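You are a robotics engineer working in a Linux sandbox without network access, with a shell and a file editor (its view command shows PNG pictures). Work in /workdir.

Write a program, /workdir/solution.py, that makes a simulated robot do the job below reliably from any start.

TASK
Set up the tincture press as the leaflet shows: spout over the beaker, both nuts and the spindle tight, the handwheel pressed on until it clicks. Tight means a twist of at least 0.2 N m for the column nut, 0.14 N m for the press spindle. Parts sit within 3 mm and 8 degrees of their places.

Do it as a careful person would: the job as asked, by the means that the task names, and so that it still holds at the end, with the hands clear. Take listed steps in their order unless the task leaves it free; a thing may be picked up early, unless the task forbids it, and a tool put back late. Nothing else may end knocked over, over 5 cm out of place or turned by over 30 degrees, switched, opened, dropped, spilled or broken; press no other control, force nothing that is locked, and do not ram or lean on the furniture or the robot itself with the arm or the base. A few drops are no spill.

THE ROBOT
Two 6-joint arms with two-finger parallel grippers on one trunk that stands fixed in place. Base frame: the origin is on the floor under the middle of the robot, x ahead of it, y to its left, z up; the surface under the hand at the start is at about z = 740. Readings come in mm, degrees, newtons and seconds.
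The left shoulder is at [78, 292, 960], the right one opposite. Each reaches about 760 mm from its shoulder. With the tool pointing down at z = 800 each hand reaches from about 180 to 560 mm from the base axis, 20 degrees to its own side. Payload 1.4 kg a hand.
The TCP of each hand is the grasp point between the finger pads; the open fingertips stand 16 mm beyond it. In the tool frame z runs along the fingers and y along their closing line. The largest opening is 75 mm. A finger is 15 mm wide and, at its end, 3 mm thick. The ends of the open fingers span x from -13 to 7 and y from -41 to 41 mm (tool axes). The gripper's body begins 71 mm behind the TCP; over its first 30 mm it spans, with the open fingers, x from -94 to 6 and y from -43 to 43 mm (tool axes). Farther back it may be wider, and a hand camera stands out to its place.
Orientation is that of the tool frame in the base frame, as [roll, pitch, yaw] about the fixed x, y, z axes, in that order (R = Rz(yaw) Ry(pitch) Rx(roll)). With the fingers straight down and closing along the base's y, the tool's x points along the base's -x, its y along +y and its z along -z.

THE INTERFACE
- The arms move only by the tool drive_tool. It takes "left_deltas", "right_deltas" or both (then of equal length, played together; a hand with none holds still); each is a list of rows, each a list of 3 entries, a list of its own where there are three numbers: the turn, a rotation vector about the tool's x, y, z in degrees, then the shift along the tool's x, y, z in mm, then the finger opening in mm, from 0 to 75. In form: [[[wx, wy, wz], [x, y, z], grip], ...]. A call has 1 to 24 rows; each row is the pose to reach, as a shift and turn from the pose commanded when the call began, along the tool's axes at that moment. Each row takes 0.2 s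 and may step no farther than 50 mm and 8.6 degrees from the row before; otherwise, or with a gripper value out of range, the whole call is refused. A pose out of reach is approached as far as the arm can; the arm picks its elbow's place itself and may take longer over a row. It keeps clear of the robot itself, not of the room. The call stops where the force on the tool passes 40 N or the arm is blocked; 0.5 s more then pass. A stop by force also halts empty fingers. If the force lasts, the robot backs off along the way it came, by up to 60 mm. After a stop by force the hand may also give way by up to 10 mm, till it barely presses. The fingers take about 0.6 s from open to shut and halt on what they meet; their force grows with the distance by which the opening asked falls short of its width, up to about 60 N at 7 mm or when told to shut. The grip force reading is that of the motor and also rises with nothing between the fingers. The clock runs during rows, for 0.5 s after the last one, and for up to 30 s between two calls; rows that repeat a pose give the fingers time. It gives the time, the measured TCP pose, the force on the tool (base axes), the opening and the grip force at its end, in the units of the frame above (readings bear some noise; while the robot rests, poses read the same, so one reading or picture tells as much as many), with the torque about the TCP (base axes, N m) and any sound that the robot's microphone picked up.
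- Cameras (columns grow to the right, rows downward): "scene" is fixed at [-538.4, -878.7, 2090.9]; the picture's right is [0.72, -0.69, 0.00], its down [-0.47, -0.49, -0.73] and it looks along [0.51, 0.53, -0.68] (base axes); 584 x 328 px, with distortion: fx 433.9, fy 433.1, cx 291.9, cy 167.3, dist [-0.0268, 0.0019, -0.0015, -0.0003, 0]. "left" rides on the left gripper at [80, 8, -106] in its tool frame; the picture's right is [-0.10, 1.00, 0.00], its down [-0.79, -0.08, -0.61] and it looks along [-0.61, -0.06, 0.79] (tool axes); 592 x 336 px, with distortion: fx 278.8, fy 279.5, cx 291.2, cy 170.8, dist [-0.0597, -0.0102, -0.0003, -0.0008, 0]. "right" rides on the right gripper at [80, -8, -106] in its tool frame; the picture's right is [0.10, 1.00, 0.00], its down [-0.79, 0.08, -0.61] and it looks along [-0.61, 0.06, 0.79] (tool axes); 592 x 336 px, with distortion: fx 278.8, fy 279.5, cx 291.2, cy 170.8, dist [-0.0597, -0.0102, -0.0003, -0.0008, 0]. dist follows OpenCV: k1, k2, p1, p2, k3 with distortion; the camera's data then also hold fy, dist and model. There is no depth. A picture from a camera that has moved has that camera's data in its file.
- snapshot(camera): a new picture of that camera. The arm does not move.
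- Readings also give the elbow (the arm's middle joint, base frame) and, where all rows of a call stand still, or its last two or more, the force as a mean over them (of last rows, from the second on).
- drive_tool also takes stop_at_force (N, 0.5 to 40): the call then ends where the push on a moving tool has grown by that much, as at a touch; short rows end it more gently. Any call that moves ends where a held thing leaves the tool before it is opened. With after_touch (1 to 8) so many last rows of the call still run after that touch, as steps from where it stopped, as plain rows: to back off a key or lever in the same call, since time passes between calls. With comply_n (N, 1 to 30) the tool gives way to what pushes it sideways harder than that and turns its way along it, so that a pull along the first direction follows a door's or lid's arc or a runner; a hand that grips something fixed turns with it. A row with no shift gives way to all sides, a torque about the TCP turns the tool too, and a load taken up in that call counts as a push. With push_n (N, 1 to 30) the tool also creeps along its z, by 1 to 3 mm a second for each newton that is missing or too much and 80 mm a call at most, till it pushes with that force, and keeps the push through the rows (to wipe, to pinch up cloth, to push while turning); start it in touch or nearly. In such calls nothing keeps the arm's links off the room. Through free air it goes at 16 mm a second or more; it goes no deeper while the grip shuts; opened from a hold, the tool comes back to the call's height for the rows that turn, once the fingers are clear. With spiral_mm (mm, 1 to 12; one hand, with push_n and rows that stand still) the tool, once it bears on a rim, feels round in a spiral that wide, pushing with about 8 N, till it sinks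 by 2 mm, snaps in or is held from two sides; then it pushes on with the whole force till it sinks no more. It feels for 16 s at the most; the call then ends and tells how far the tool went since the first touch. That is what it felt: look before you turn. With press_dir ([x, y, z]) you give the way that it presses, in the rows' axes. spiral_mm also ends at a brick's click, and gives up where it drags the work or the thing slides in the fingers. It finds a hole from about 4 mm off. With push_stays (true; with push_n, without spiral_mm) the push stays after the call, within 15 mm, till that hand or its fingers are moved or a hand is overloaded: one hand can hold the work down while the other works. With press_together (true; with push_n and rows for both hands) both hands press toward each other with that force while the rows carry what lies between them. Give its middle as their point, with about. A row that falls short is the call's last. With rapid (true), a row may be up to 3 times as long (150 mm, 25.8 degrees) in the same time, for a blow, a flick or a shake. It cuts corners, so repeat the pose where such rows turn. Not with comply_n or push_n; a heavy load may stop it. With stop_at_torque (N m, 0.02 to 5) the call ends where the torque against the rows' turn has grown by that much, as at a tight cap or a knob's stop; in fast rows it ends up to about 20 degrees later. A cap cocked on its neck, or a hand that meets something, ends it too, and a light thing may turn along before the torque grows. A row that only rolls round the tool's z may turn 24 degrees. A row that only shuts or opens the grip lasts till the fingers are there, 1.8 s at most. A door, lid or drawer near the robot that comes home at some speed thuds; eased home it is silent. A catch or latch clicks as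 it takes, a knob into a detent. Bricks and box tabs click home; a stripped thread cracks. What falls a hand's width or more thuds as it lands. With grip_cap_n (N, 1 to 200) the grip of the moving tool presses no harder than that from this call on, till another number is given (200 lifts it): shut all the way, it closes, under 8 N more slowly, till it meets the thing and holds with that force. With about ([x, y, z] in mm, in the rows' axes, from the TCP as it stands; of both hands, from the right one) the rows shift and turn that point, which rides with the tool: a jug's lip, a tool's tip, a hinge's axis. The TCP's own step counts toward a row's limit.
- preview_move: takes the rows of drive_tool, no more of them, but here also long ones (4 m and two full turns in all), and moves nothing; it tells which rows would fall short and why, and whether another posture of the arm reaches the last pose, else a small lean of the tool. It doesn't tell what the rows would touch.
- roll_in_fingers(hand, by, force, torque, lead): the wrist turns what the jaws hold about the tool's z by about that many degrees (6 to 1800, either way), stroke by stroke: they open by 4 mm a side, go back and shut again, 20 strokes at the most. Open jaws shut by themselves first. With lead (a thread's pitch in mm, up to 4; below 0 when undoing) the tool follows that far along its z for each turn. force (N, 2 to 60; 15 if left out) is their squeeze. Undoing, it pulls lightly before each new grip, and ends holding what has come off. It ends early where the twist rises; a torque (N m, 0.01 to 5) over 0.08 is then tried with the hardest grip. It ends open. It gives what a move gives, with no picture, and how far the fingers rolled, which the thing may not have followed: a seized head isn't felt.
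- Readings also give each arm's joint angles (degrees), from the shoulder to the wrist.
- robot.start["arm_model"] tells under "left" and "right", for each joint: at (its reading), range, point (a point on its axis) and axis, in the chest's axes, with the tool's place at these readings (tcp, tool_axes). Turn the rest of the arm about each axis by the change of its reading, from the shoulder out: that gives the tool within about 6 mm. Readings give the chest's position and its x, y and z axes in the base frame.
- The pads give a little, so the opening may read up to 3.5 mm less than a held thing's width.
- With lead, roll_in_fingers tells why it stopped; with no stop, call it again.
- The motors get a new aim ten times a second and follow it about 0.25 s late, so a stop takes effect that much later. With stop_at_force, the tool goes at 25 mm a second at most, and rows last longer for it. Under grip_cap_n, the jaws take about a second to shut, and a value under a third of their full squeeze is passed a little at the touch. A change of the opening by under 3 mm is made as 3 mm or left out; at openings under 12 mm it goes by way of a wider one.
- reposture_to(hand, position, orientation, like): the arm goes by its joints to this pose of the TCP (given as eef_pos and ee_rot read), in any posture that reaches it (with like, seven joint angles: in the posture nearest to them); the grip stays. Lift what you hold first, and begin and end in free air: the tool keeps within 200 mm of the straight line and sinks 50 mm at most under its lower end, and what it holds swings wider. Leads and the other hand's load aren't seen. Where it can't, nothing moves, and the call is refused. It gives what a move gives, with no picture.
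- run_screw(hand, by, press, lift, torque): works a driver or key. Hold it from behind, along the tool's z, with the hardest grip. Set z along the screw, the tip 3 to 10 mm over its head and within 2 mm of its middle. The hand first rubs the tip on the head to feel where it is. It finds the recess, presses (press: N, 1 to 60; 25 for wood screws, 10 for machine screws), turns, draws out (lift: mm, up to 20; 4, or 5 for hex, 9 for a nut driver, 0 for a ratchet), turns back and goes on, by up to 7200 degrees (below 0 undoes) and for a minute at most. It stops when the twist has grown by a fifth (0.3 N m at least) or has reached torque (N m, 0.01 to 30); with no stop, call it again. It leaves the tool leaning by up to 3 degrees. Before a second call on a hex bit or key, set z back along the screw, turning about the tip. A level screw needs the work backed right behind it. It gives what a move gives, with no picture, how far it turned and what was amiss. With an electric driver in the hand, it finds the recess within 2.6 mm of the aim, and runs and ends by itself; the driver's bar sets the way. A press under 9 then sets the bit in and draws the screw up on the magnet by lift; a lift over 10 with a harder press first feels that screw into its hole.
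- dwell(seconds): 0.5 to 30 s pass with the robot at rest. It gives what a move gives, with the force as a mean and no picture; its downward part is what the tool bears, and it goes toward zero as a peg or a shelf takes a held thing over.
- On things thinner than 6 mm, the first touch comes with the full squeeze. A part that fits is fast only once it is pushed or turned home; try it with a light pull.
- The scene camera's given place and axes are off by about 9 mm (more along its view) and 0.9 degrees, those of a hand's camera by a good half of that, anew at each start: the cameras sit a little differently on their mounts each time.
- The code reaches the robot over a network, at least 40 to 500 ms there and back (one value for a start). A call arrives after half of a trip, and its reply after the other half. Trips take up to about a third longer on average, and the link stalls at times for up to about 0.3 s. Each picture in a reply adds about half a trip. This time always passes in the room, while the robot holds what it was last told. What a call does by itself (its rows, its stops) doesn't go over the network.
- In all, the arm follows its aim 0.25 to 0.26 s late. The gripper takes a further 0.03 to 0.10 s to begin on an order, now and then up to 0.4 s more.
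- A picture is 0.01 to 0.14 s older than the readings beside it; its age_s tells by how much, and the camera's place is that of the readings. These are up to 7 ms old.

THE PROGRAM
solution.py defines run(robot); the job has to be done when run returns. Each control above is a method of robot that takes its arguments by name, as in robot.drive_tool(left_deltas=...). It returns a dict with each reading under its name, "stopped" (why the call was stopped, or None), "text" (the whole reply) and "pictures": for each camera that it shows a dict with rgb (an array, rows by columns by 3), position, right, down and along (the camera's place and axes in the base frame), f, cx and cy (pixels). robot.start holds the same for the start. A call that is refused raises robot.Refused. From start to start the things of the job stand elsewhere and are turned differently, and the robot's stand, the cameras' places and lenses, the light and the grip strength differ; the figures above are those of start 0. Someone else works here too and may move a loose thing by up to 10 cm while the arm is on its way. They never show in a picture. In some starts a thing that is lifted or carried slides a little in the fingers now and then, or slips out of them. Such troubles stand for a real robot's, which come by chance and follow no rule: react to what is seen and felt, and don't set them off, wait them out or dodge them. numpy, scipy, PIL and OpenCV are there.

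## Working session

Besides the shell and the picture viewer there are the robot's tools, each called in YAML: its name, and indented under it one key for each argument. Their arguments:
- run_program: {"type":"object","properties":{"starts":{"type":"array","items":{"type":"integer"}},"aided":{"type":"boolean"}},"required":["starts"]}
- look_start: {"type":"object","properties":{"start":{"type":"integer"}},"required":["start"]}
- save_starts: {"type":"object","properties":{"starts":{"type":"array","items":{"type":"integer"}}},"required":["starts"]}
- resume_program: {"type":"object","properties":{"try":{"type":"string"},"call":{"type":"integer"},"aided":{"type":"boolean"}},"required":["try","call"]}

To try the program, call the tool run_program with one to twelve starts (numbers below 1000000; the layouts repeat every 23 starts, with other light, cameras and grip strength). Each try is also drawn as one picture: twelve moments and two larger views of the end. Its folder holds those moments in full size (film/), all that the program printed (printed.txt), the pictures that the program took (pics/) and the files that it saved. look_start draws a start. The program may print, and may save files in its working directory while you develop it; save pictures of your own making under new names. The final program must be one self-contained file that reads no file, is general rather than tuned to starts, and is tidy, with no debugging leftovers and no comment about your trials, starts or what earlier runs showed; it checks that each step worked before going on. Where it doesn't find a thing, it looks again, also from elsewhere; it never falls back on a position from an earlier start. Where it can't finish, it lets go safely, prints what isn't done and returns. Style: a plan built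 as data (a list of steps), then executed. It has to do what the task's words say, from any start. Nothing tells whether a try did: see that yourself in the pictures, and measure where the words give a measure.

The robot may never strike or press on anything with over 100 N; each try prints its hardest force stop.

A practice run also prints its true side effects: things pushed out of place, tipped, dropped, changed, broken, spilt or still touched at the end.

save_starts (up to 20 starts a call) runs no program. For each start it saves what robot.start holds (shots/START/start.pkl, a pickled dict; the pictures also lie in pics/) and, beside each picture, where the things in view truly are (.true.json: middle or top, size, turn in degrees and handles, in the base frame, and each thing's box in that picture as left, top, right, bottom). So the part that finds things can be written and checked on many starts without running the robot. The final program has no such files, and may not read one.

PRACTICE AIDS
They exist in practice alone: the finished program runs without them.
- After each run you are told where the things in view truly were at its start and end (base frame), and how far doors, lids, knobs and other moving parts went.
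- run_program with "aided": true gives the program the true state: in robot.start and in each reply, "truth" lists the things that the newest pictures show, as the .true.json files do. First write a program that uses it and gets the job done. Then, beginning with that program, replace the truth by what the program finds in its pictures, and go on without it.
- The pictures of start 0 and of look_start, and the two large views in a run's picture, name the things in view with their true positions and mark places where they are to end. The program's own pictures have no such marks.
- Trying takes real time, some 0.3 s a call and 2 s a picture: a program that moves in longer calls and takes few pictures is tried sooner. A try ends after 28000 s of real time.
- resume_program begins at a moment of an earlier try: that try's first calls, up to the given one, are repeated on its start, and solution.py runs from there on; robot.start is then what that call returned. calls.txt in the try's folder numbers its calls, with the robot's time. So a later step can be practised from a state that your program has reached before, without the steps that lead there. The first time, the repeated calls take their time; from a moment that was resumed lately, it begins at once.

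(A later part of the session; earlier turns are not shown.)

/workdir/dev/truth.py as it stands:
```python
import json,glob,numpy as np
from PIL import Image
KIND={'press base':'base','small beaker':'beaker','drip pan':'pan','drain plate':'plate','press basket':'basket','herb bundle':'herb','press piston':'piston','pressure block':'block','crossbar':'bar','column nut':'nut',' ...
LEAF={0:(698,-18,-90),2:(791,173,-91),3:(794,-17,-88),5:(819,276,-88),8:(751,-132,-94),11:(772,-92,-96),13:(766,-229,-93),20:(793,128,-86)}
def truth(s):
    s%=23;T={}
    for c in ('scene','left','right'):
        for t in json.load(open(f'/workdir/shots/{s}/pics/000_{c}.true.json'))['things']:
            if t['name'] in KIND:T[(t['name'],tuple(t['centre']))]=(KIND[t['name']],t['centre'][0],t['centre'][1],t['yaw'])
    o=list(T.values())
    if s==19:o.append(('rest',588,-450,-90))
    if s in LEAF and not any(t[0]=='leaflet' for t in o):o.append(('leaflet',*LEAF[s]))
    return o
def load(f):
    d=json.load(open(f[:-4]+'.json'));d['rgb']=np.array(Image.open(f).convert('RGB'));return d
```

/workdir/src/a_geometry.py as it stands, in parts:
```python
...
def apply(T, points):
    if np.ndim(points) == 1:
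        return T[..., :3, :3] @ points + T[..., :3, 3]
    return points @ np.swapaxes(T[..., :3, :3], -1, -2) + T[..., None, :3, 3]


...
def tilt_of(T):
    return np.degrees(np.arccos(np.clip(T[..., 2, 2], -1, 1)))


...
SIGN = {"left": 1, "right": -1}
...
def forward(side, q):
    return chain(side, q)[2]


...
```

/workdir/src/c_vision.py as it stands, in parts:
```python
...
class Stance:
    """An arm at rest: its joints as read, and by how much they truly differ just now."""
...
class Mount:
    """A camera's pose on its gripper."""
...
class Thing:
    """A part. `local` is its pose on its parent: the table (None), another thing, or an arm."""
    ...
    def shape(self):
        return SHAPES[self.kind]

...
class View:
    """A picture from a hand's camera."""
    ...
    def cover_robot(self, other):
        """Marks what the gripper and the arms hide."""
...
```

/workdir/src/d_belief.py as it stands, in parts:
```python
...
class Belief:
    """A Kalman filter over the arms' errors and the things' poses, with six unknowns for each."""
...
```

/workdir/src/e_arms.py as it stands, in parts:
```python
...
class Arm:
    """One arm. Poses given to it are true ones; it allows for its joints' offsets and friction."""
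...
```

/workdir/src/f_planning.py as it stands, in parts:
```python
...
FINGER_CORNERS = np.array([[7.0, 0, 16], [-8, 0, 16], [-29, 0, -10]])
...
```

run_program:
  starts: [6,20,1,14]
  aided: true

```text
start 6: the program ran to its end; ended at 324 s after 174 calls; force stops 0; side effects: none; picture: runs/012_start6/film.png
truly, at the start (base frame, mm): press base middle [456.0, -224.0, 842.0], turned -92.0 degrees; small beaker middle [319.0, -277.0, 760.0], turned 102.0 degrees; drip pan middle [288.0, -17.0, 751.0], turned -2.0 degrees; drain plate middle [390.0, -24.0, 745.0], turned 71.0 degrees; press basket middle [311.0, -125.0, 775.0], turned -125.0 degrees; herb bundle middle [431.0, 301.0, 764.0], turned -116.0 degrees; press piston middle [484.0, 94.0, 755.0], turned 105.0 degrees; pressure block middle [230.0, -182.0, 752.0], turned 180.0 degrees; crossbar middle [643.0, -544.0, 751.0], turned 157.0 degrees; column nut middle [589.0, -201.0, 747.0], turned -50.0 degrees; column nut middle [581.0, -285.0, 747.0], turned 37.0 degrees; press spindle middle [288.0, -357.0, 751.0], turned -139.0 degrees; handwheel middle [334.0, -458.0, 749.0], turned 54.0 degrees; screw rest middle [438.0, -550.0, 757.0], turned -90.0 degrees
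truly, at the end (base frame, mm): press base middle [456.0, -224.0, 842.0], turned -92.0 degrees; small beaker middle [410.0, -222.0, 780.0], turned 42.0 degrees; drip pan middle [466.0, -229.0, 813.0], turned -65.0 degrees; drain plate middle [477.0, -224.0, 810.0], turned 64.0 degrees; press basket middle [476.0, -223.0, 840.0], turned -123.0 degrees; herb bundle middle [478.0, -224.0, 839.0], turned -169.0 degrees; press piston middle [484.0, 93.0, 755.0], turned 104.0 degrees; pressure block middle [230.0, -182.0, 752.0], turned 180.0 degrees; crossbar middle [643.0, -544.0, 751.0], turned 157.0 degrees; column nut middle [589.0, -201.0, 747.0], turned -50.0 degrees; column nut middle [581.0, -285.0, 747.0], turned 37.0 degrees; press spindle middle [288.0, -357.0, 751.0], turned -139.0 degrees; handwheel middle [334.0, -458.0, 749.0], turned 54.0 degrees; screw rest middle [438.0, -550.0, 757.0], turned -90.0 degrees
EXC

start 20: the program ran to its end; ended at 25 s after 17 calls; force stops 0; side effects: none; picture: runs/012_start20/film.png
truly, at the start (base frame, mm): press base middle [506.0, 140.0, 842.0], turned -90.0 degrees; small beaker middle [319.0, 192.0, 760.0], turned 154.0 degrees; drip pan middle [561.0, 331.0, 751.0], turned -163.0 degrees; drain plate middle [389.0, 136.0, 745.0], turned 0.0 degrees; press basket middle [549.0, 453.0, 775.0], turned 14.0 degrees; herb bundle middle [553.0, 554.0, 764.0], turned 128.0 degrees; press piston middle [371.0, 265.0, 755.0], turned -6.0 degrees; pressure block middle [305.0, 53.0, 752.0], turned -76.0 degrees; crossbar middle [731.0, -165.0, 751.0], turned 4.0 degrees; column nut middle [622.0, -5.0, 747.0], turned -114.0 degrees; column nut middle [388.0, 34.0, 747.0], turned -114.0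 degrees; press spindle middle [624.0, 97.0, 751.0], turned 134.0 degrees; handwheel middle [380.0, -186.0, 749.0], turned 68.0 degrees; cleaning cloth middle [483.0, -592.0, 921.0], its own corners [[413.0, -514.0, 913.0], [409.0, -524.0, 919.0], [394.0, -532.0, 922.0], [418.0, -513.0, 929.0]], 27% lying open; screw rest middle [488.0, -200.0, 757.0], turned -90.0 degrees; sponge middle [448.0, -790.0, 926.0]
truly, at the end (base frame, mm): press base middle [506.0, 140.0, 842.0], turned -90.0 degrees; small beaker middle [319.0, 192.0, 760.0], turned 154.0 degrees; drip pan middle [561.0, 331.0, 751.0], turned -163.0 degrees; drain plate middle [389.0, 136.0, 745.0], turned 0.0 degrees; press basket middle [549.0, 453.0, 775.0], turned 14.0 degrees; herb bundle middle [553.0, 554.0, 764.0], turned 128.0 degrees; press piston middle [371.0, 265.0, 755.0], turned -6.0 degrees; pressure block middle [305.0, 53.0, 752.0], turned -76.0 degrees; crossbar middle [731.0, -165.0, 751.0], turned 4.0 degrees; column nut middle [622.0, -5.0, 747.0], turned -114.0 degrees; column nut middle [388.0, 34.0, 747.0], turned -114.0 degrees; press spindle middle [624.0, 97.0, 751.0], turned 134.0 degrees; handwheel middle [380.0, -186.0, 749.0], turned 68.0 degrees; cleaning cloth middle [483.0, -592.0, 921.0], its own corners [[413.0, -514.0, 913.0], [409.0, -524.0, 919.0], [394.0, -532.0, 922.0], [418.0, -513.0, 929.0]], 27% lying open; screw rest middle [488.0, -200.0, 757.0], turned -90.0 degrees
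EXC

start 1: the program ran to its end; ended at 98 s after 63 calls; force stops 0; side effects: none; picture: runs/012_start1/film.png
truly, at the start (base frame, mm): press base middle [514.0, 48.0, 842.0], turned -100.0 degrees; small beaker middle [320.0, -152.0, 760.0], turned -14.0 degrees; drip pan middle [329.0, 124.0, 751.0], turned -101.0 degrees; drain plate middle [324.0, 252.0, 745.0], turned 129.0 degrees; press basket middle [426.0, 437.0, 775.0], turned -54.0 degrees; herb bundle middle [424.0, 261.0, 764.0], turned -23.0 degrees; press piston middle [369.0, 611.0, 755.0], turned -89.0 degrees; pressure block middle [305.0, -62.0, 752.0], turned 167.0 degrees; crossbar middle [599.0, -163.0, 751.0], turned -8.0 degrees; column nut middle [459.0, -165.0, 747.0], turned -91.0 degrees; column nut middle [642.0, 39.0, 747.0], turned -104.0 degrees; press spindle middle [428.0, -358.0, 751.0], turned -172.0 degrees; handwheel middle [307.0, -240.0, 749.0], turned 160.0 degrees; cleaning cloth middle [483.0, -642.0, 921.0], its own corners [[413.0, -564.0, 913.0], [409.0, -574.0, 919.0], [394.0, -582.0, 922.0], [418.0, -563.0, 929.0]], 27% lying open; screw rest middle [488.0, -250.0, 757.0], turned -90.0 degrees
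truly, at the end (base frame, mm): press base middle [513.0, 47.0, 842.0], turned -99.0 degrees; small beaker middle [468.0, 54.0, 780.0], turned 35.0 degrees; drip pan middle [529.0, 40.0, 816.0], turned -105.0 degrees; drain plate middle [324.0, 252.0, 745.0], turned 129.0 degrees; press basket middle [426.0, 437.0, 775.0], turned -54.0 degrees; herb bundle middle [424.0, 261.0, 764.0], turned -23.0 degrees; press piston middle [369.0, 611.0, 755.0], turned -89.0 degrees; pressure block middle [305.0, -62.0, 752.0], turned 167.0 degrees; crossbar middle [599.0, -163.0, 751.0], turned -8.0 degrees; column nut middle [459.0, -165.0, 747.0], turned -91.0 degrees; column nut middle [642.0, 39.0, 747.0], turned -104.0 degrees; press spindle middle [428.0, -358.0, 751.0], turned -172.0 degrees; handwheel middle [307.0, -240.0, 749.0], turned 160.0 degrees; screw rest middle [488.0, -250.0, 757.0], turned -90.0 degrees; leaflet middle [820.0, 58.0, 873.0], turned -89.0 degrees; cleaning cloth middle [483.0, -642.0, 921.0], its own corners [[413.0, -564.0, 913.0], [409.0, -574.0, 919.0], [394.0, -582.0, 922.0], [418.0, -563.0, 929.0]], 27% lying open
EXC

start 14: the program ran to its end; ended at 163 s after 79 calls; force stops 0; side effects: none; picture: runs/012_start14/film.png
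truly, at the start (base frame, mm): press base middle [527.0, 39.0, 842.0], turned -124.0 degrees; small beaker middle [410.0, -248.0, 760.0], turned 136.0 degrees; drip pan middle [390.0, 437.0, 751.0], turned -169.0 degrees; drain plate middle [350.0, -41.0, 745.0], turned 23.0 degrees; press basket middle [664.0, 403.0, 775.0], turned 160.0 degrees; herb bundle middle [348.0, 214.0, 764.0], turned -136.0 degrees; press piston middle [573.0, 385.0, 755.0], turned 29.0 degrees; pressure block middle [520.0, 256.0, 752.0], turned 11.0 degrees; crossbar middle [452.0, -144.0, 751.0], turned -12.0 degrees; column nut middle [320.0, -143.0, 747.0], turned 141.0 degrees; column nut middle [573.0, -117.0, 747.0], turned -86.0 degrees; press spindle middle [408.0, -427.0, 751.0], turned -26.0 degrees; handwheel middle [325.0, -301.0, 749.0], turned 60.0 degrees; screw rest middle [488.0, -300.0, 757.0], turned -90.0 degrees
truly, at the end (base frame, mm): press base middle [527.0, 39.0, 842.0], turned -124.0 degrees; small beaker middle [488.0, 65.0, 780.0], turned 133.0 degrees; drip pan middle [535.0, 35.0, 813.0], turned -128.0 degrees; drain plate middle [350.0, -41.0, 745.0], turned 23.0 degrees; press basket middle [664.0, 403.0, 775.0], turned 160.0 degrees; herb bundle middle [348.0, 214.0, 764.0], turned -136.0 degrees; press piston middle [573.0, 385.0, 755.0], turned 29.0 degrees; pressure block middle [520.0, 256.0, 752.0], turned 11.0 degrees; crossbar middle [452.0, -144.0, 751.0], turned -12.0 degrees; column nut middle [320.0, -143.0, 747.0], turned 141.0 degrees; column nut middle [573.0, -117.0, 747.0], turned -86.0 degrees; press spindle middle [408.0, -427.0, 751.0], turned -26.0 degrees; handwheel middle [325.0, -301.0, 749.0], turned 60.0 degrees; leaflet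 middle [809.0, 19.0, 873.0], turned -96.0 degrees; screw rest middle [488.0, -300.0, 757.0], turned -90.0 degrees; cleaning cloth middle [483.0, -692.0, 921.0], its own corners [[413.0, -614.0, 913.0], [409.0, -624.0, 919.0], [394.0, -632.0, 922.0], [418.0, -613.0, 929.0]], 27% lying open
EXC
```

```bash
cd /workdir; cut -c1-210 runs/012_start6/notes.txt | grep -v '^  File\|^    '; for s in 20 1 14; do echo == $s; tail -n 7 runs/012_start$s/notes.txt | cut -c1-200| grep -v '^    '; done
```

```text
offsets [ 0.1 -1.4  1.8 -1.7  0.3 -2.5] [ 2.3  3.7 -4.6  4.6  3.7  0.7] base s0.65 err[0.6 1.3 0.6] t0.1/0 beaker s0.37 err[-0. -0.  0.] t0.0/0 pan s0.54 err[ 0.4 -0.   0. ] t0.0/0 plate s0.83 err[ 1.   1.4 -0.
see # 17 beaker r beaker s0.45 err[-0.9  0.3 -0. ] t0.0/0
see # 19 beaker r beaker s0.49 err[-1.9 -0.8 -0. ] t0.0/0
see # 21 beaker r beaker s0.61 err[-2.  -0.9 -0. ] t0.0/0
see # 24 beaker r beaker s0.65 err[-1.9 -0.6  3. ] t2.9/0
  held # 24 t 34.0 r at [ 308.1 -286.4  821.5]  defl [-0.2 -0.9 -0.8  0.5 -0.4 -0.4] W [-0.33, -1.65, 6.33, 0.17, 0.21, 0.17] open 39.2 13.5
  in hand [13.6 -1.4 31.7] pitch 24.469785039903115
  cost 0.21545727457598285
see # 26 beaker r base s0.81 err[0.5 1.3 0.6] t0.0/0 beaker s0.83 err[ 0.2  2.  -0.2] t0.7/2
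  rel [-0.3 -2.1 21.7] [ 0.4 -0.5  0.1]
see # 28 beaker r base s0.73 err[0.5 1.3 0.6] t0.0/0 beaker s0.83 err[ 0.9  1.7 -0.6] t0.5/1
  rel [-2.   2.8  5.3] [0.4 0.3 0.2]
see # 30 beaker r base s0.76 err[0.5 1.3 0.6] t0.0/0 beaker s0.84 err[ 0.7  1.7 -0.3] t0.0/2
  rel [-0.4  0.   6.6] [0.  0.  0.1]
  down # 31 t 48.7 r at [ 408.4 -219.2  795.1]  defl [-0.   0.2  0.2 -0.6 -0.   0. ] W [-0.56, -0.24, -1.67, 0.08, -0.36, 0.04] open 39.2 14.1
see # 32 beaker r base s0.73 err[0.5 1.3 0.6] t0.0/0 beaker s0.82 err[ 0.3  1.1 -0.6] t0.1/1
  rel [ 0.2 -0.1  3.3] [0.1 0.  0. ]
  press4 # 33 t 52.2 r at [ 407.4 -219.7  792.9]  defl [ 0.1  1.   0.9  1.1 -0.2  0.2] W [-0.96, 0.09, -4.8, 0.02, -0.34, -0.01] open 39.2 13.2
see # 34 beaker r base s0.74 err[0.5 1.3 0.6] t0.0/0 beaker s0.52 err[ 0.5  1.8 -0.5] t0.3/0
  rel [-0.6  0.3  1.4] [0.2 0.2 0.1]
see # 37 beaker r base s0.80 err[0.5 1.3 0.6] t0.0/0 beaker s0.70 err[ 1.2  2.4 -0.5] t1.4/0
  placed [-0.1  0.4  1.4] [0.6 1.2 0.1] [{'name': 'small beaker', 'centre': [410.0, -223.0, 780.0], 'size': [40.0, 40.0, 40.0], 'yaw': 43.0, 'tilt': 0, 'foot_top_z': [760.0, 800.0]}]
see # 40 pan l pan s0.84 err[0.8 2.7 0. ] t0.1/0
see # 42 pan l pan s0.70 err[0.8 2.3 0.1] t0.1/0
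see # 44 pan l pan s0.69 err[0.7 2.  0.1] t0.2/0
see # 47 pan l pan s0.57 err[-2.8  1.8  0.9] t0.6/1
see # 49 pan l pan s0.48 err[-2.3  5.5  1.1] t0.6/1
see # 53 pan l pan s0.67 err[-1.5  4.4  0. ] t0.0/0
see # 56 pan r pan s0.40 err[0.8 8.3 0. ] t0.2/0
see # 58 pan r pan s0.27 err[1.  8.3 0. ] t0.2/0
see # 60 pan r pan s0.39 err[0.4 8.  0. ] t0.2/0
see # 63 pan r pan s0.30 err[-10.2   3.3   0.4] t2.4/2
  held # 63 t 120.5 r at [343.4 151.3 797.8]  defl [ 0.  -2.7  1.2 -0.3  0.  -0.2] W [-12.36, -19.45, 6.21, 3.63, -2.33, -0.02] open 3.2 30.6
  in hand [ 16.9 -37.4  23.8] pitch 38.3016696311725
  cost 0.3199741400103725
see # 65 pan r base s0.76 err[ 0.7  0.8 -0.3] t0.0/0 pan s0.54 err[-1.1  6.6  0.4] t1.6/2 beaker s0.59 err[ 1.1  0.6 -1.3] t1.4/0
  rel [-5.7 -5.7 11. ] [-1.4 -0.7 -0.6]
see # 67 pan r base s0.82 err[0.7 0.8 0.7] t0.1/0 pan s0.54 err[-0.4  6.2 -0.6] t1.3/1 beaker s0.58 err[ 0.8  0.4 -0.3] t1.3/0
  rel [-2.7 -3.8  3. ] [-1.2  0.3 -0.1]
see # 69 pan r base s0.80 err[0.7 0.8 0.7] t0.1/0 pan s0.52 err[ 0.1  6.5 -0.4] t1.0/2 beaker s0.60 err[ 0.7  0.2 -0.3] t1.2/0
  rel [ 1.1 -3.1  2.2] [-1.  -0.2 -0.2]
see # 71 pan r base s0.83 err[0.7 0.8 0.7] t0.1/0 pan s0.49 err[ 0.5  5.9 -0.6] t1.0/2 beaker s0.56 err[ 0.6  0.1 -0.3] t1.1/0
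  rel [ 1.6 -2.7  2. ] [-1.  -0.1 -0.1]
  down # 72 t 140.3 r at [ 451.9 -195.7  832.6]  defl [ 0.   0.  -0.  -0.2 -0.  -0. ] W [0.13, 0.17, -0.2, -0.01, -0.02, -0.01] open 3.2 30.9
see # 73 pan r base s0.80 err[0.7 0.8 0.7] t0.1/0 pan s0.52 err[ 0.6  6.6 -0.7] t0.2/2 beaker s0.55 err[ 0.5  0.1 -0.3] t0.9/0
  rel [ 0.9 -0.5  0. ] [-0.1  0.  -0.2]
  press4 # 74 t 144.0 r at [ 450.8 -195.   829.5]  defl [-0.1  0.8  0.6  3.4 -0.3  0.5] W [0.59, -0.35, -1.97, 0.04, 0.49, 0.09] open 3.2 30.7
see # 75 pan r base s0.80 err[0.7 0.7 0.7] t0.1/0 pan s0.19 err[ 0.1  6.6 -2.6] t0.3/5 beaker s0.55 err[ 0.5  0.  -0.3] t0.8/0
  rel [-0.1 -1.1 -1.9] [-0.3  0.1 -0.1]
see # 78 pan r base s0.83 err[0.6 0.8 0.7] t0.1/0 pan s0.67 err[-1.4  6.   0.8] t0.3/0
  placed [ 0.5 -1.4 -1.3] [ 0.1  0.2 -0.3] [{'name': 'drip pan', 'centre': [467.0, -230.0, 813.0], 'size': [76.0, 100.0, 22.0], 'yaw': -64.0, 'tilt': 0, 'foot_top_z': [802.0, 824.0], 'handles': [[433.0, -246.0,
see # 80 plate r plate s0.69 err[-0.1  1.5 -0. ] t0.1/0
see # 82 plate r plate s0.54 err[-0.5  1.3 -0.1] t0.1/0
see # 84 plate r plate s0.49 err[-0.5  1.5 -0.1] t0.1/0
see # 87 plate r plate s0.62 err[-0.4  1.9 -1.7] t2.3/1
  held # 87 t 162.4 r at [384.9 -22.6 804.4]  defl [ 0.1 -1.7 -0.5  0.9  0.1  0.5] W [-3.34, -2.05, 5.61, 0.37, -0.59, -0.08] open 51.1 28.6
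  in hand [ 7.1 -1.6 24.1] pitch 15.264557366446013
  cost 2.6861643544752445
see # 89 plate r base s0.81 err[0.4 0.7 0.7] t0.1/0 plate s0.55 err[ 1.8 -0.2 -1.9] t1.1/3 pan s0.56 err[-1.3  5.9  0.9] t0.4/0
  rel [ 3.8  1.1 36.8] [-0.7 -0.7 -0.6]
see # 91 plate r base s0.80 err[0.3 0.7 0.7] t0.1/0 plate s0.59 err[ 2.4  0.3 -2.3] t0.3/2 pan s0.56 err[-1.2  5.9  0.8] t0.4/0
  rel [ 0.8 -0.9 22.5] [-0.2 -0.1  0. ]
see # 93 plate r base s0.81 err[0.3 0.7 0.7] t0.1/0 plate s0.59 err[ 2.1  0.7 -2.4] t0.5/2 pan s0.64 err[-1.1  6.   0.7] t0.4/0
  rel [ 1.9 -2.3 24.3] [-0.2 -0.3  0.1]
see # 95 plate r base s0.80 err[0.3 0.7 0.7] t0.1/0 plate s0.59 err[ 1.9  0.  -1.9] t0.1/2 pan s0.56 err[-1.1  6.   0.7] t0.5/0
  rel [ 1.2 -0.1 22.8] [ 0.  -0.   0.1]
  down # 96 t 182.2 r at [ 480.6 -223.1  836.3]  defl [ 0.   0.4  0.3 -0.   0.1  0. ] W [-0.42, -0.05, -1.49, 0.02, -0.16, -0.0] open 51.1 28.7
see # 97 plate r base s0.84 err[0.2 0.7 0.7] t0.1/0 plate s0.55 err[ 1.9  0.6 -2. ] t1.2/3 pan s0.62 err[-1.   6.   0.6] t0.5/0
  rel [ 3.  -2.7  6.7] [-0.8 -0.7  0. ]
  press4 # 98 t 185.8 r at [ 477.3 -223.5  826.7]  defl [-0.1  0.8  0.4  1.6 -0.1 -0.1] W [1.68, -0.07, -1.79, -0.03, 0.63, 0.01] open 50.8 27.9
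see # 99 plate r base s0.83 err[0.2 0.8 0.7] t0.1/0 plate s0.41 err[ 3.1  0.3 -1.8] t0.1/1 pan s0.54 err[-0.   5.1  0.6] t0.4/0
  rel [ 0.6 -0.7 -3.1] [-0.1  0.  -0.1]
see # 102 plate r base s0.82 err[0.2 0.8 0.7] t0.1/0 plate s0.77 err[ 3.2  0.3 -3.1] t2.5/0
  placed [ 0.1 -1.9 -4.4] [ 2.5  0.8 -0.1] [{'name': 'drain plate', 'centre': [477.0, -225.0, 810.0], 'size': [53.0, 53.0, 10.0], 'yaw': 64.0, 'tilt': 0, 'foot_top_z': [805.0, 815.0]}]
see # 104 basket r basket s0.72 err[-0.7  3.3 -0. ] t0.1/0
see # 106 basket r basket s0.75 err[-1.1  3.1  0. ] t0.2/0
see # 108 basket r basket s0.72 err[-1.6  2.8  0. ] t0.2/0
see # 111 basket r basket s0.86 err[-1.9  2.2  0.8] t1.8/1
  held # 111 t 204.8 r at [ 300.9 -131.3  846.5]  defl [ 0.1 -1.4 -0.6  0.3 -0.1 -0.2] W [-3.14, -1.81, 6.59, 0.29, -0.55, 0.0] open 58.0 19.6
  in hand [20.6 -1.6 59.2] pitch 18.50270840010478
  cost 0.24835510971541774
see # 113 basket r base s0.63 err[-0.4  1.   0.7] t0.1/0 basket s0.74 err[ 0.1  0.8 -0.8] t0.3/0 plate s0.48 err[ 0.5  0.3 -1.1] t3.0/0
  rel [ 0.7 -0.3 33. ] [-0.3 -0.2 -0.3]
see # 115 basket r base s0.66 err[-0.4  1.   0.7] t0.1/0 basket s0.76 err[-0.5  0.8 -0.7] t0.2/0 plate s0.43 err[ 0.4  0.3 -1. ] t3.1/0
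  rel [ 1.  -0.8 23. ] [-0.2 -0.2  0.1]
see # 117 basket r base s0.68 err[-0.4  1.   0.7] t0.1/0 basket s0.80 err[ 0.2  0.4 -0.7] t0.3/1 plate s0.53 err[ 0.3  0.3 -1. ] t3.2/0
  rel [-1.2 -2.6 23.1] [-0.4 -0.1  0.1]
see # 119 basket r base s0.70 err[-0.4  1.   0.7] t0.1/0 basket s0.79 err[-0.1  0.9 -0.7] t0.3/0 plate s0.46 err[ 0.2  0.3 -0.9] t3.2/0
  rel [-0.3 -1.2 23.1] [-0.3 -0.1 -0.1]
  down # 120 t 223.9 r at [ 474.4 -224.7  869.7]  defl [ 0.   0.1  0.  -0.2  0.1  0. ] W [0.31, 0.09, -0.4, -0.01, 0.03, -0.01] open 58.0 19.6
see # 121 basket r base s0.66 err[-0.4  1.   0.7] t0.1/0 basket s0.72 err[ 0.6  0.9 -1. ] t0.3/0 plate s0.00 err[ 0.2 -0.7 -1. ] t3.2/0
  rel [-0.3 -1.3  1.7] [-0.2  0.2 -0.1]
  press4 # 122 t 227.4 r at [ 473.9 -224.   868.2]  defl [0.1 1.2 0.5 0.6 0.8 0.1] W [2.23, 0.62, -3.47, -0.23, 0.54, 0.03] open 58.0 19.6
see # 123 basket r base s0.65 err[-0.4  1.   0.7] t0.1/0 basket s0.67 err[ 0.2  1.3 -1.9] t0.8/1 plate s0.40 err[ 0.2 -0.7 -1. ] t3.2/0
  rel [-0.6 -2.1  0.9] [-0.5  0.5 -0.2]
see # 126 basket r base s0.69 err[-0.4  1.   0.7] t0.1/0 basket s0.74 err[ 0.   0.3 -0.6] t0.3/0
  placed [ 0.1 -1.9 -1.8] [-0.  -0.4 -0.1] [{'name': 'press basket', 'centre': [476.0, -223.0, 840.0], 'size': [58.0, 58.0, 70.0], 'yaw': -123.0, 'tilt': 0, 'foot_top_z': [805.0, 875.0]}]
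see # 128 herb r herb s0.59 err[-4.7  2.4  0. ] t0.0/0
see # 130 herb r herb s0.53 err[-6.1  3.7  0. ] t0.1/0
see # 132 herb r herb s0.61 err[-6.6  3.3  0. ] t0.1/0
see # 135 herb r herb s0.82 err[-8.1  6.   3.8] t1.2/1
  held # 135 t 248.9 r at [406.2 283.8 819. ]  defl [ 0.1 -1.6  0.5 -0.7  0.2 -0. ] W [-12.03, -20.19, 2.65, 3.27, -1.99, 0.09] open 48.2 5.3
  in hand [34.5 -1.3 31.2] pitch 54.13880747652287
  cost 1.3176562265036855
see # 137 herb r base s0.82 err[-0.5  0.9  0.7] t0.1/0 herb s0.82 err[-0.7  0.2  3. ] t0.8/2 basket s0.55 err[-0.1 -0.1 -0. ] t0.3/0
  rel [ 4.6 -4.4 40.8] [-0.2 -0.9  1.1]
see # 139 herb r base s0.82 err[-0.5  0.9  0.7] t0.1/0 herb s0.83 err[-0.2  0.   2.5] t0.5/1 basket s0.74 err[-0.1 -0.1  0.1] t0.4/0
  rel [ 1.6 -1.4 32.2] [-0.2 -0.5  0.3]
see # 141 herb r base s0.83 err[-0.5  0.9  0.7] t0.1/0 herb s0.85 err[-0.4  0.2  2.4] t0.3/1 basket s0.65 err[-0.  -0.1  0.1] t0.3/0
  rel [ 0.8 -0.4 33.1] [-0.2 -0.3 -0.2]
see # 143 herb r base s0.87 err[-0.5  0.9  0.7] t0.1/0 herb s0.84 err[-0.4  0.1  2.4] t0.2/1 basket s0.69 err[ 0.  -0.1  0.2] t0.3/0
  rel [ 0.8 -0.2 33.2] [-0.1 -0.3 -0.1]
  down # 144 t 270.5 r at [ 473.8 -223.9  895.2]  defl [-0.   0.1  0.1 -0.3 -0.1 -0. ] W [-0.3, -0.25, -0.89, 0.06, -0.25, 0.04] open 48.2 5.4
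see # 145 herb r base s0.87 err[-0.5  0.9  0.7] t0.1/0 herb s0.81 err[0.  0.6 3.6] t0.5/1 basket s0.79 err[ 0.1 -0.1  0.2] t0.2/0
  rel [-0.8 -0.5  3.4] [-0.3  0.2 -0.1]
see # 148 herb r base s0.76 err[-0.6  0.9  0.7] t0.1/0 herb s0.75 err[ 0.1 -1.2  4.7] t2.5/0
  placed [  0.5   0.8 -26.5] [-1.5 -2.1 -0.1] [{'name': 'herb bundle', 'centre': [478.0, -224.0, 839.0], 'size': [48.0, 49.0, 48.0], 'yaw': -169.0, 'tilt': 0, 'foot_top_z': [815.0, 863.0]}]
see # 150 piston r piston s0.75 err[-1.9  6.1 -0.4] t0.1/0
see # 152 piston r piston s0.70 err[-2.7  6.4 -0.4] t0.1/0
see # 154 piston r piston s0.74 err[-3.5  6.1 -0.4] t0.1/0
see # 157 piston r piston s0.05 err[-15.4  -2.2  38.2] t0.4/0
  held # 157 t 290.8 r at [469.2  91.4 818.2]  defl [ 0.1 -1.8  1.1  1.7  0.1 -0.2] W [-11.38, -10.5, 5.72, 1.05, -1.22, -0.07] open 0.0 5.5
  in hand [31.8 -0.  23.8] pitch 52.096352246041704
  cost 0.2895787622567276
see # 159 piston r base s0.83 err[-0.7  1.   0.7] t0.1/0 piston s0.36 err[  -7.7 -313.3  149.4] t0.3/0 herb s0.27 err[ 0.  -1.2  4.8] t2.5/0
  rel [ 3.   2.4 25.4] [-0.  -0.2  0.8]
see # 161 piston r base s0.84 err[-0.7  1.   0.7] t0.1/0 piston s0.36 err[  -5.7 -314.6  140.6] t0.7/0 herb s0.15 err[ 0.  -1.2  5. ] t2.5/0
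  rel [ 2.7 -0.1 16.6] [-0.1 -0.5  0.2]
see # 163 piston r base s0.86 err[-0.7  1.   0.7] t0.1/0 piston s0.35 err[  -5.7 -316.4  140.6] t0.5/0 herb s0.30 err[ 0.  -1.2  5.3] t2.5/0
  rel [ 1.  -0.9 16.6] [-0.2 -0.3 -0. ]
see # 165 piston r base s0.87 err[-0.7  1.   0.7] t0.1/0 piston s0.40 err[  -7.1 -316.8  139.9] t0.5/0 herb s0.10 err[ 0.  -1.2  5.4] t2.5/0
  rel [ 0.   0.3 15.9] [-0.3 -0.2  0. ]
  down # 166 t 311.4 r at [ 480.1 -224.4  908.7]  defl [ 0.   0.1  0.2 -0.1  0.  -0. ] W [-0.5, -0.01, -1.12, 0.02, -0.29, 0.0] open 0.0 5.8
see # 167 piston r base s0.87 err[-0.7  1.   0.7] t0.1/0 piston s0.43 err[  -7.4 -318.2  124.6] t1.0/0 herb s0.00 err[ 0.  -1.2  5.4] t2.5/0
  rel [-1.4  0.3  0.6] [ 1.1 -0.1 -0.1]
  press4 # 168 t 314.9 r at [ 460.3 -225.8  882.8]  defl [ 0.  -0.  -0.2  0.1  0.3 -0.1] W [1.05, 0.51, 0.7, -0.14, 0.33, -0.08] open 0.0 5.5
see # 169 piston r base s0.88 err[-0.7  1.   0.7] t0.1/0 piston s0.38 err[ -29.6 -320.5   99.1] t6.0/0 herb s0.00 err[ 0.  -1.2  5.4] t2.5/0
  rel [-13.7  20.6 -24.8] [5.1 3.2 0.1]
see # 172 piston r base s0.89 err[-0.7  1.   0.7] t0.1/0 piston s0.76 err[ -24.6 -318.5   98.4] t5.0/0
  placed [ -9.9  16.5 -25.5] [3.8 3.5 0.1] [{'name': 'press piston', 'centre': [484.0, 93.0, 755.0], 'size': [53.0, 53.0, 30.0], 'yaw': 104.0, 'tilt': 0, 'foot_top_z': [740.0, 769.0]}]
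see # 174 block r block s0.00 err[-1.9 -0.1 -0. ] t0.0/0
Traceback (most recent call last):
<run_path>.Setback: the block is not where it was

== 20
  File "solution.py", line 1207, in fetch
  File "solution.py", line 1142, in pick
<run_path>.Setback: the beaker is not where it was

== 1
  File "solution.py", line 1332, in run
  File "solution.py", line 1204, in fetch
<run_path>.Setback: no way to take the plate

== 14
  File "solution.py", line 1332, in run
  File "solution.py", line 1204, in fetch
<run_path>.Setback: no way to take the plate
```

```bash
cd /workdir && cat > dev/sh.py <<'E'
import sys,glob,cv2,numpy as np
# usage: sh.py run cols scale crop(w,h) n1 n2 ... ; prefix p for raw picture
run=sys.argv[1];cols=int(sys.argv[2]);S=float(sys.argv[3]);w,h=map(int,sys.argv[4].split(','));ims=[]
for a in sys.argv[5:]:
    r=run
    if '/' in a:r,a=a.split('/')
    off=(0,0)
    if '@' in a:a,o=a.split('@');off=tuple(map(int,o.split(',')))
    if a[0]=='p':
        f=sorted(glob.glob(f'/workdir/runs/{r}/pics/{int(a[1:]):03d}_*.png'))[0];im=cv2.imread(f);im=cv2.resize((255*(im/255.)**.7).astype(np.uint8),None,fx=2,fy=2,interpolation=cv2.INTER_CUBIC)[::-1,::-1]
    else:
        side=a[-1] if a[-1] in 'lr' else '';f=sorted(glob.glob(f'/workdir/runs/{r}/o{int(a.rstrip("lr")):03d}_*{side}.jpg'))[0];im=cv2.imread(f)
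    H,W=im.shape[:2];x=int(np.clip(W//2-w+off[0],0,W-2*w));y=int(np.clip(H//2-h+off[1],0,H-2*h));im=cv2.resize(im[y:y+2*h,x:x+2*w],None,fx=S/2,fy=S/2,interpolation=cv2.INTER_AREA if S<2 else cv2.INTER_CUBIC)
    cv2.putText(im,a,(3,14),0,.5,(0,255,255),1);ims.append(im)
ims+=[0*ims[0]]*(-len(ims)%cols);cv2.imwrite('/workdir/tmp/a.png',np.vstack([np.hstack(ims[i:i+cols]) for i in range(0,len(ims),cols)]))
E
ls runs/012_start6/pics | sed -n '20,30p'; python dev/sh.py 012_start6 3 1.5 360,300 40 44 47 58 65 78 99 102 154
```

```text
015_left.png
016_right.json
016_right.png
020_right.json
020_right.png
022_right.json
022_right.png
025_right.json
025_right.png
029_right.json
029_right.png
```

View /workdir/tmp/a.png

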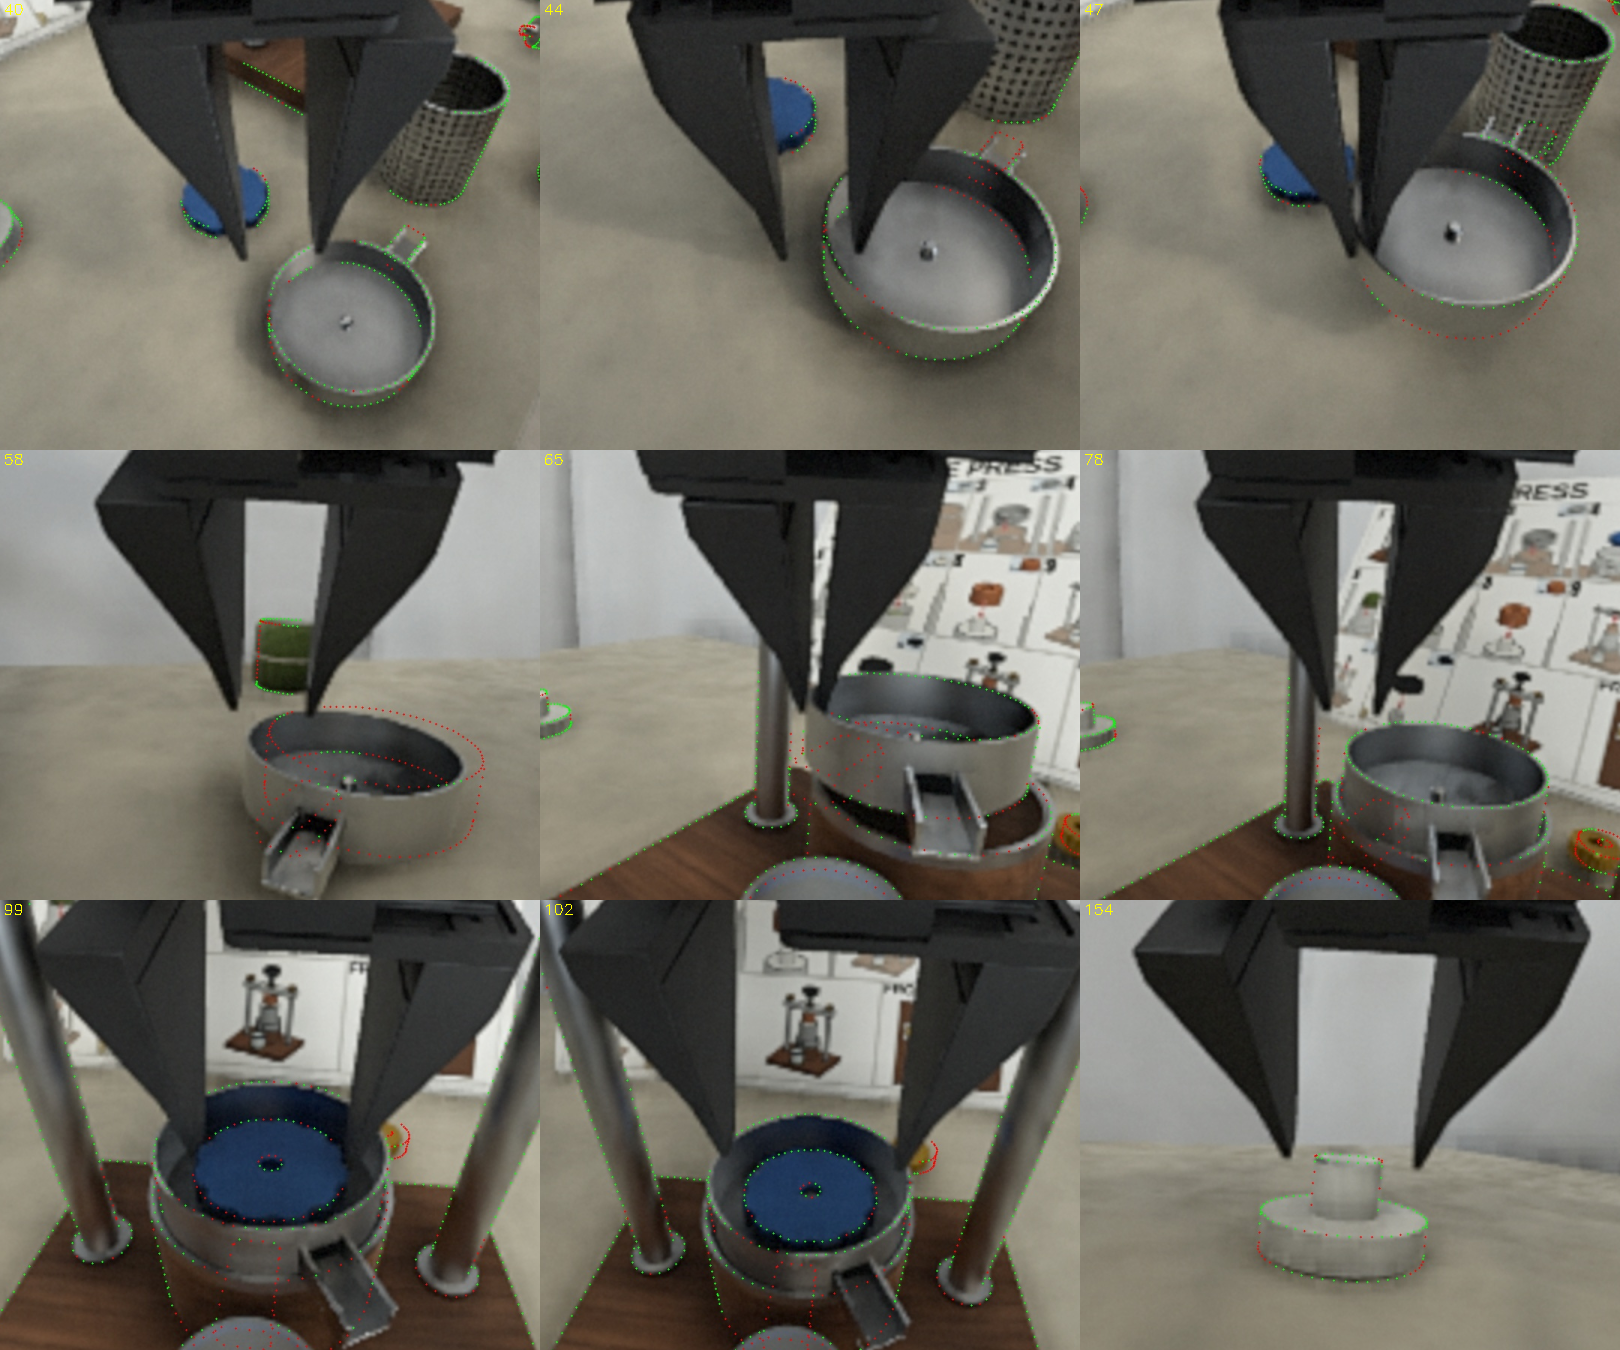

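```bash
cd /workdir && cat > dev/ld.py <<'E'
from off import *
class A: pass
def state(run,n):
    d=pickle.load(open(f'/workdir/runs/{run}/s{n:03d}.pkl','rb'));arms={}
    for h in SIGN:
        a=Arm.__new__(Arm);a.side=h;a.offset,m,a.nominal,j,play,op,a.aim,a.grip,a.sag,held=d['arms'][h];a.mount=Mount(m);a.stance=Stance(a,j,op,play);arms[h]=a
    things=[Thing(k,l) for k,l,o,_ in d['things']];K={None:None,**{('t',i):t for i,t in enumerate(things)}}
    for h,a in arms.items():K['a',h]=a;K['s',h]=a.stance;K['m',h]=a.mount;a.held=K[d['arms'][h][-1]];a.other=arms['left' if h=='right' else 'right']
    for t,x in zip(things,d['things']):t.parent=K[x[2]]
    B=Belief();B.things+=things;B.keys=[K[k] for k in d['keys']];B.P=d['P'];V=[]
    for i,(h,_,_) in enumerate(d['cams']):
        v=View(load(f'/workdir/runs/{run}/pics/{n-len(d["cams"])+1+i:03d}_{h}.png'),arms[h].stance);v.cover_robot(arms[h].other.stance);V.append(v)
    B.truth=d['truth'];B.arms=arms;B.get=lambda k,i=0:[t for t in things if t.kind==k][i]
    return B,V
E
ls runs/012_start6/pics | grep png | tr '\n' ' ' | cut -c1-600; cat > tmp/t.py <<'E'
import sys;sys.path.insert(0,'dev')
from ld import *
for n in (44,60,84,108,132,152,154):
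    d=pickle.load(open(f'runs/012_start6/s{n:03d}.pkl','rb'));h=d['cams'][0][0];off,m,nom,j,play,op,aim,grip,sag,held=d['arms'][h];T=forward(h,j+off+play);Ta=forward(h,aim+sag+off+play)
    print(n,h,'tcp',T[:3,3],'aim',Ta[:3,3],'pitch %.1f %.1f'%(180-tilt_of(T),180-tilt_of(Ta)),'defl',aim+sag-j,'q',j.round(),'cam z %.1f'%(d['cams'][0][1][2,3]-740),'tip %.1f'%(apply(T,FINGER_CORNERS)[:,2].min()-740),sag)
E
python tmp/t.py; cat runs/012_start6/calls.txt | sed -n '15,24p'
```

```text
000_left.png 000_right.png 000_scene.png 004_left.png 005_right.png 008_left.png 009_right.png 011_left.png 012_right.png 015_left.png 016_right.png 020_right.png 022_right.png 025_right.png 029_right.png 031_right.png 034_right.png 036_right.png 039_right.png 041_right.png 045_right.png 049_left.png 052_left.png 054_left.png 058_left.png 060_left.png 066_left.png 070_right.png 073_right.png 075_right.png 079_right.png 082_right.png 084_right.png 087_right.png 089_right.png 092_right.png 094_right.png 097_right.png 100_right.png 102_right.png 105_right.png 108_right.png 111_right.png 113_right
44 left tcp [315.52  23.37 764.65] aim [315.67  23.14 762.8 ] pitch 0.5 0.3 defl [-0.02  0.47 -0.34  0.09 -0.05  0.04] q [46. 46. 90. 44. 88.  3.] cam z 130.7 tip 8.6 [ 0.06 -0.01  0.19  0.03  0.05  0.01]
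60 right tcp [352.91 167.7  768.61] aim [351.91 166.44 765.82] pitch 40.6 40.2 defl [ 0.05  0.24  0.04  0.14  0.07 -0.13] q [57. 48. 91. -4. 84. -2.] cam z 58.8 tip 11.9 [ 0.09 -0.14  0.23  0.09  0.04  0.01]
84 right tcp [390.63 -19.63 764.23] aim [387.74 -22.11 761.27] pitch 15.8 15.0 defl [-0.03  0.32  0.12  0.44 -0.06  0.01] q [39. 42. 97. 25. 95. 37.] cam z 106.0 tip 6.9 [-0.05  0.14  0.2   0.5  -0.05  0.01]
108 right tcp [ 308.5  -122.95  802.6 ] aim [ 308.67 -123.2   802.29] pitch 19.9 19.8 defl [-0.05  0.09 -0.04  0.03 -0.05 -0.23] q [ 34.  11. 135.  11.  79. -19.] cam z 136.9 tip 45.2 [0.   0.18 0.07 0.11 0.09 0.  ]
132 right tcp [419.68 300.61 786.55] aim [419.58 299.94 787.  ] pitch 55.3 55.0 defl [ 0.02  0.05 -0.43  0.69  0.13 -0.16] q [59. 77. 37.  7. 88.  2.] cam z 42.5 tip 31.7 [-0.06  0.17  0.26  0.31  0.   -0.04]
152 right tcp [471.59  89.56 800.17] aim [472.57  90.51 789.62] pitch 51.4 50.8 defl [-0.04  1.8  -0.99 -0.17 -0.2  -0.2 ] q [ 42.  44.  99. -18.  84.  -1.] cam z 65.0 tip 44.7 [-0.06  0.29  0.07  0.85 -0.02  0.03]
154 right tcp [479.76 100.69 779.31] aim [477.67  97.66 772.77] pitch 51.6 50.5 defl [-0.09  0.49  0.03  0.56 -0.1  -0.17] q [ 42.  49.  95. -19.  84.  -1.] cam z 43.8 tip 23.9 [-0.01  0.13  0.06  0.69  0.07  0.03]
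15 19.4 s drive_tool
16 21.8 s drive_tool
17 21.9 s snapshot
18 24.0 s drive_tool
19 24.2 s snapshot
20 28.2 s drive_tool
21 28.4 s snapshot
22 32.1 s drive_tool
23 34.0 s drive_tool
24 34.2 s snapshot
```

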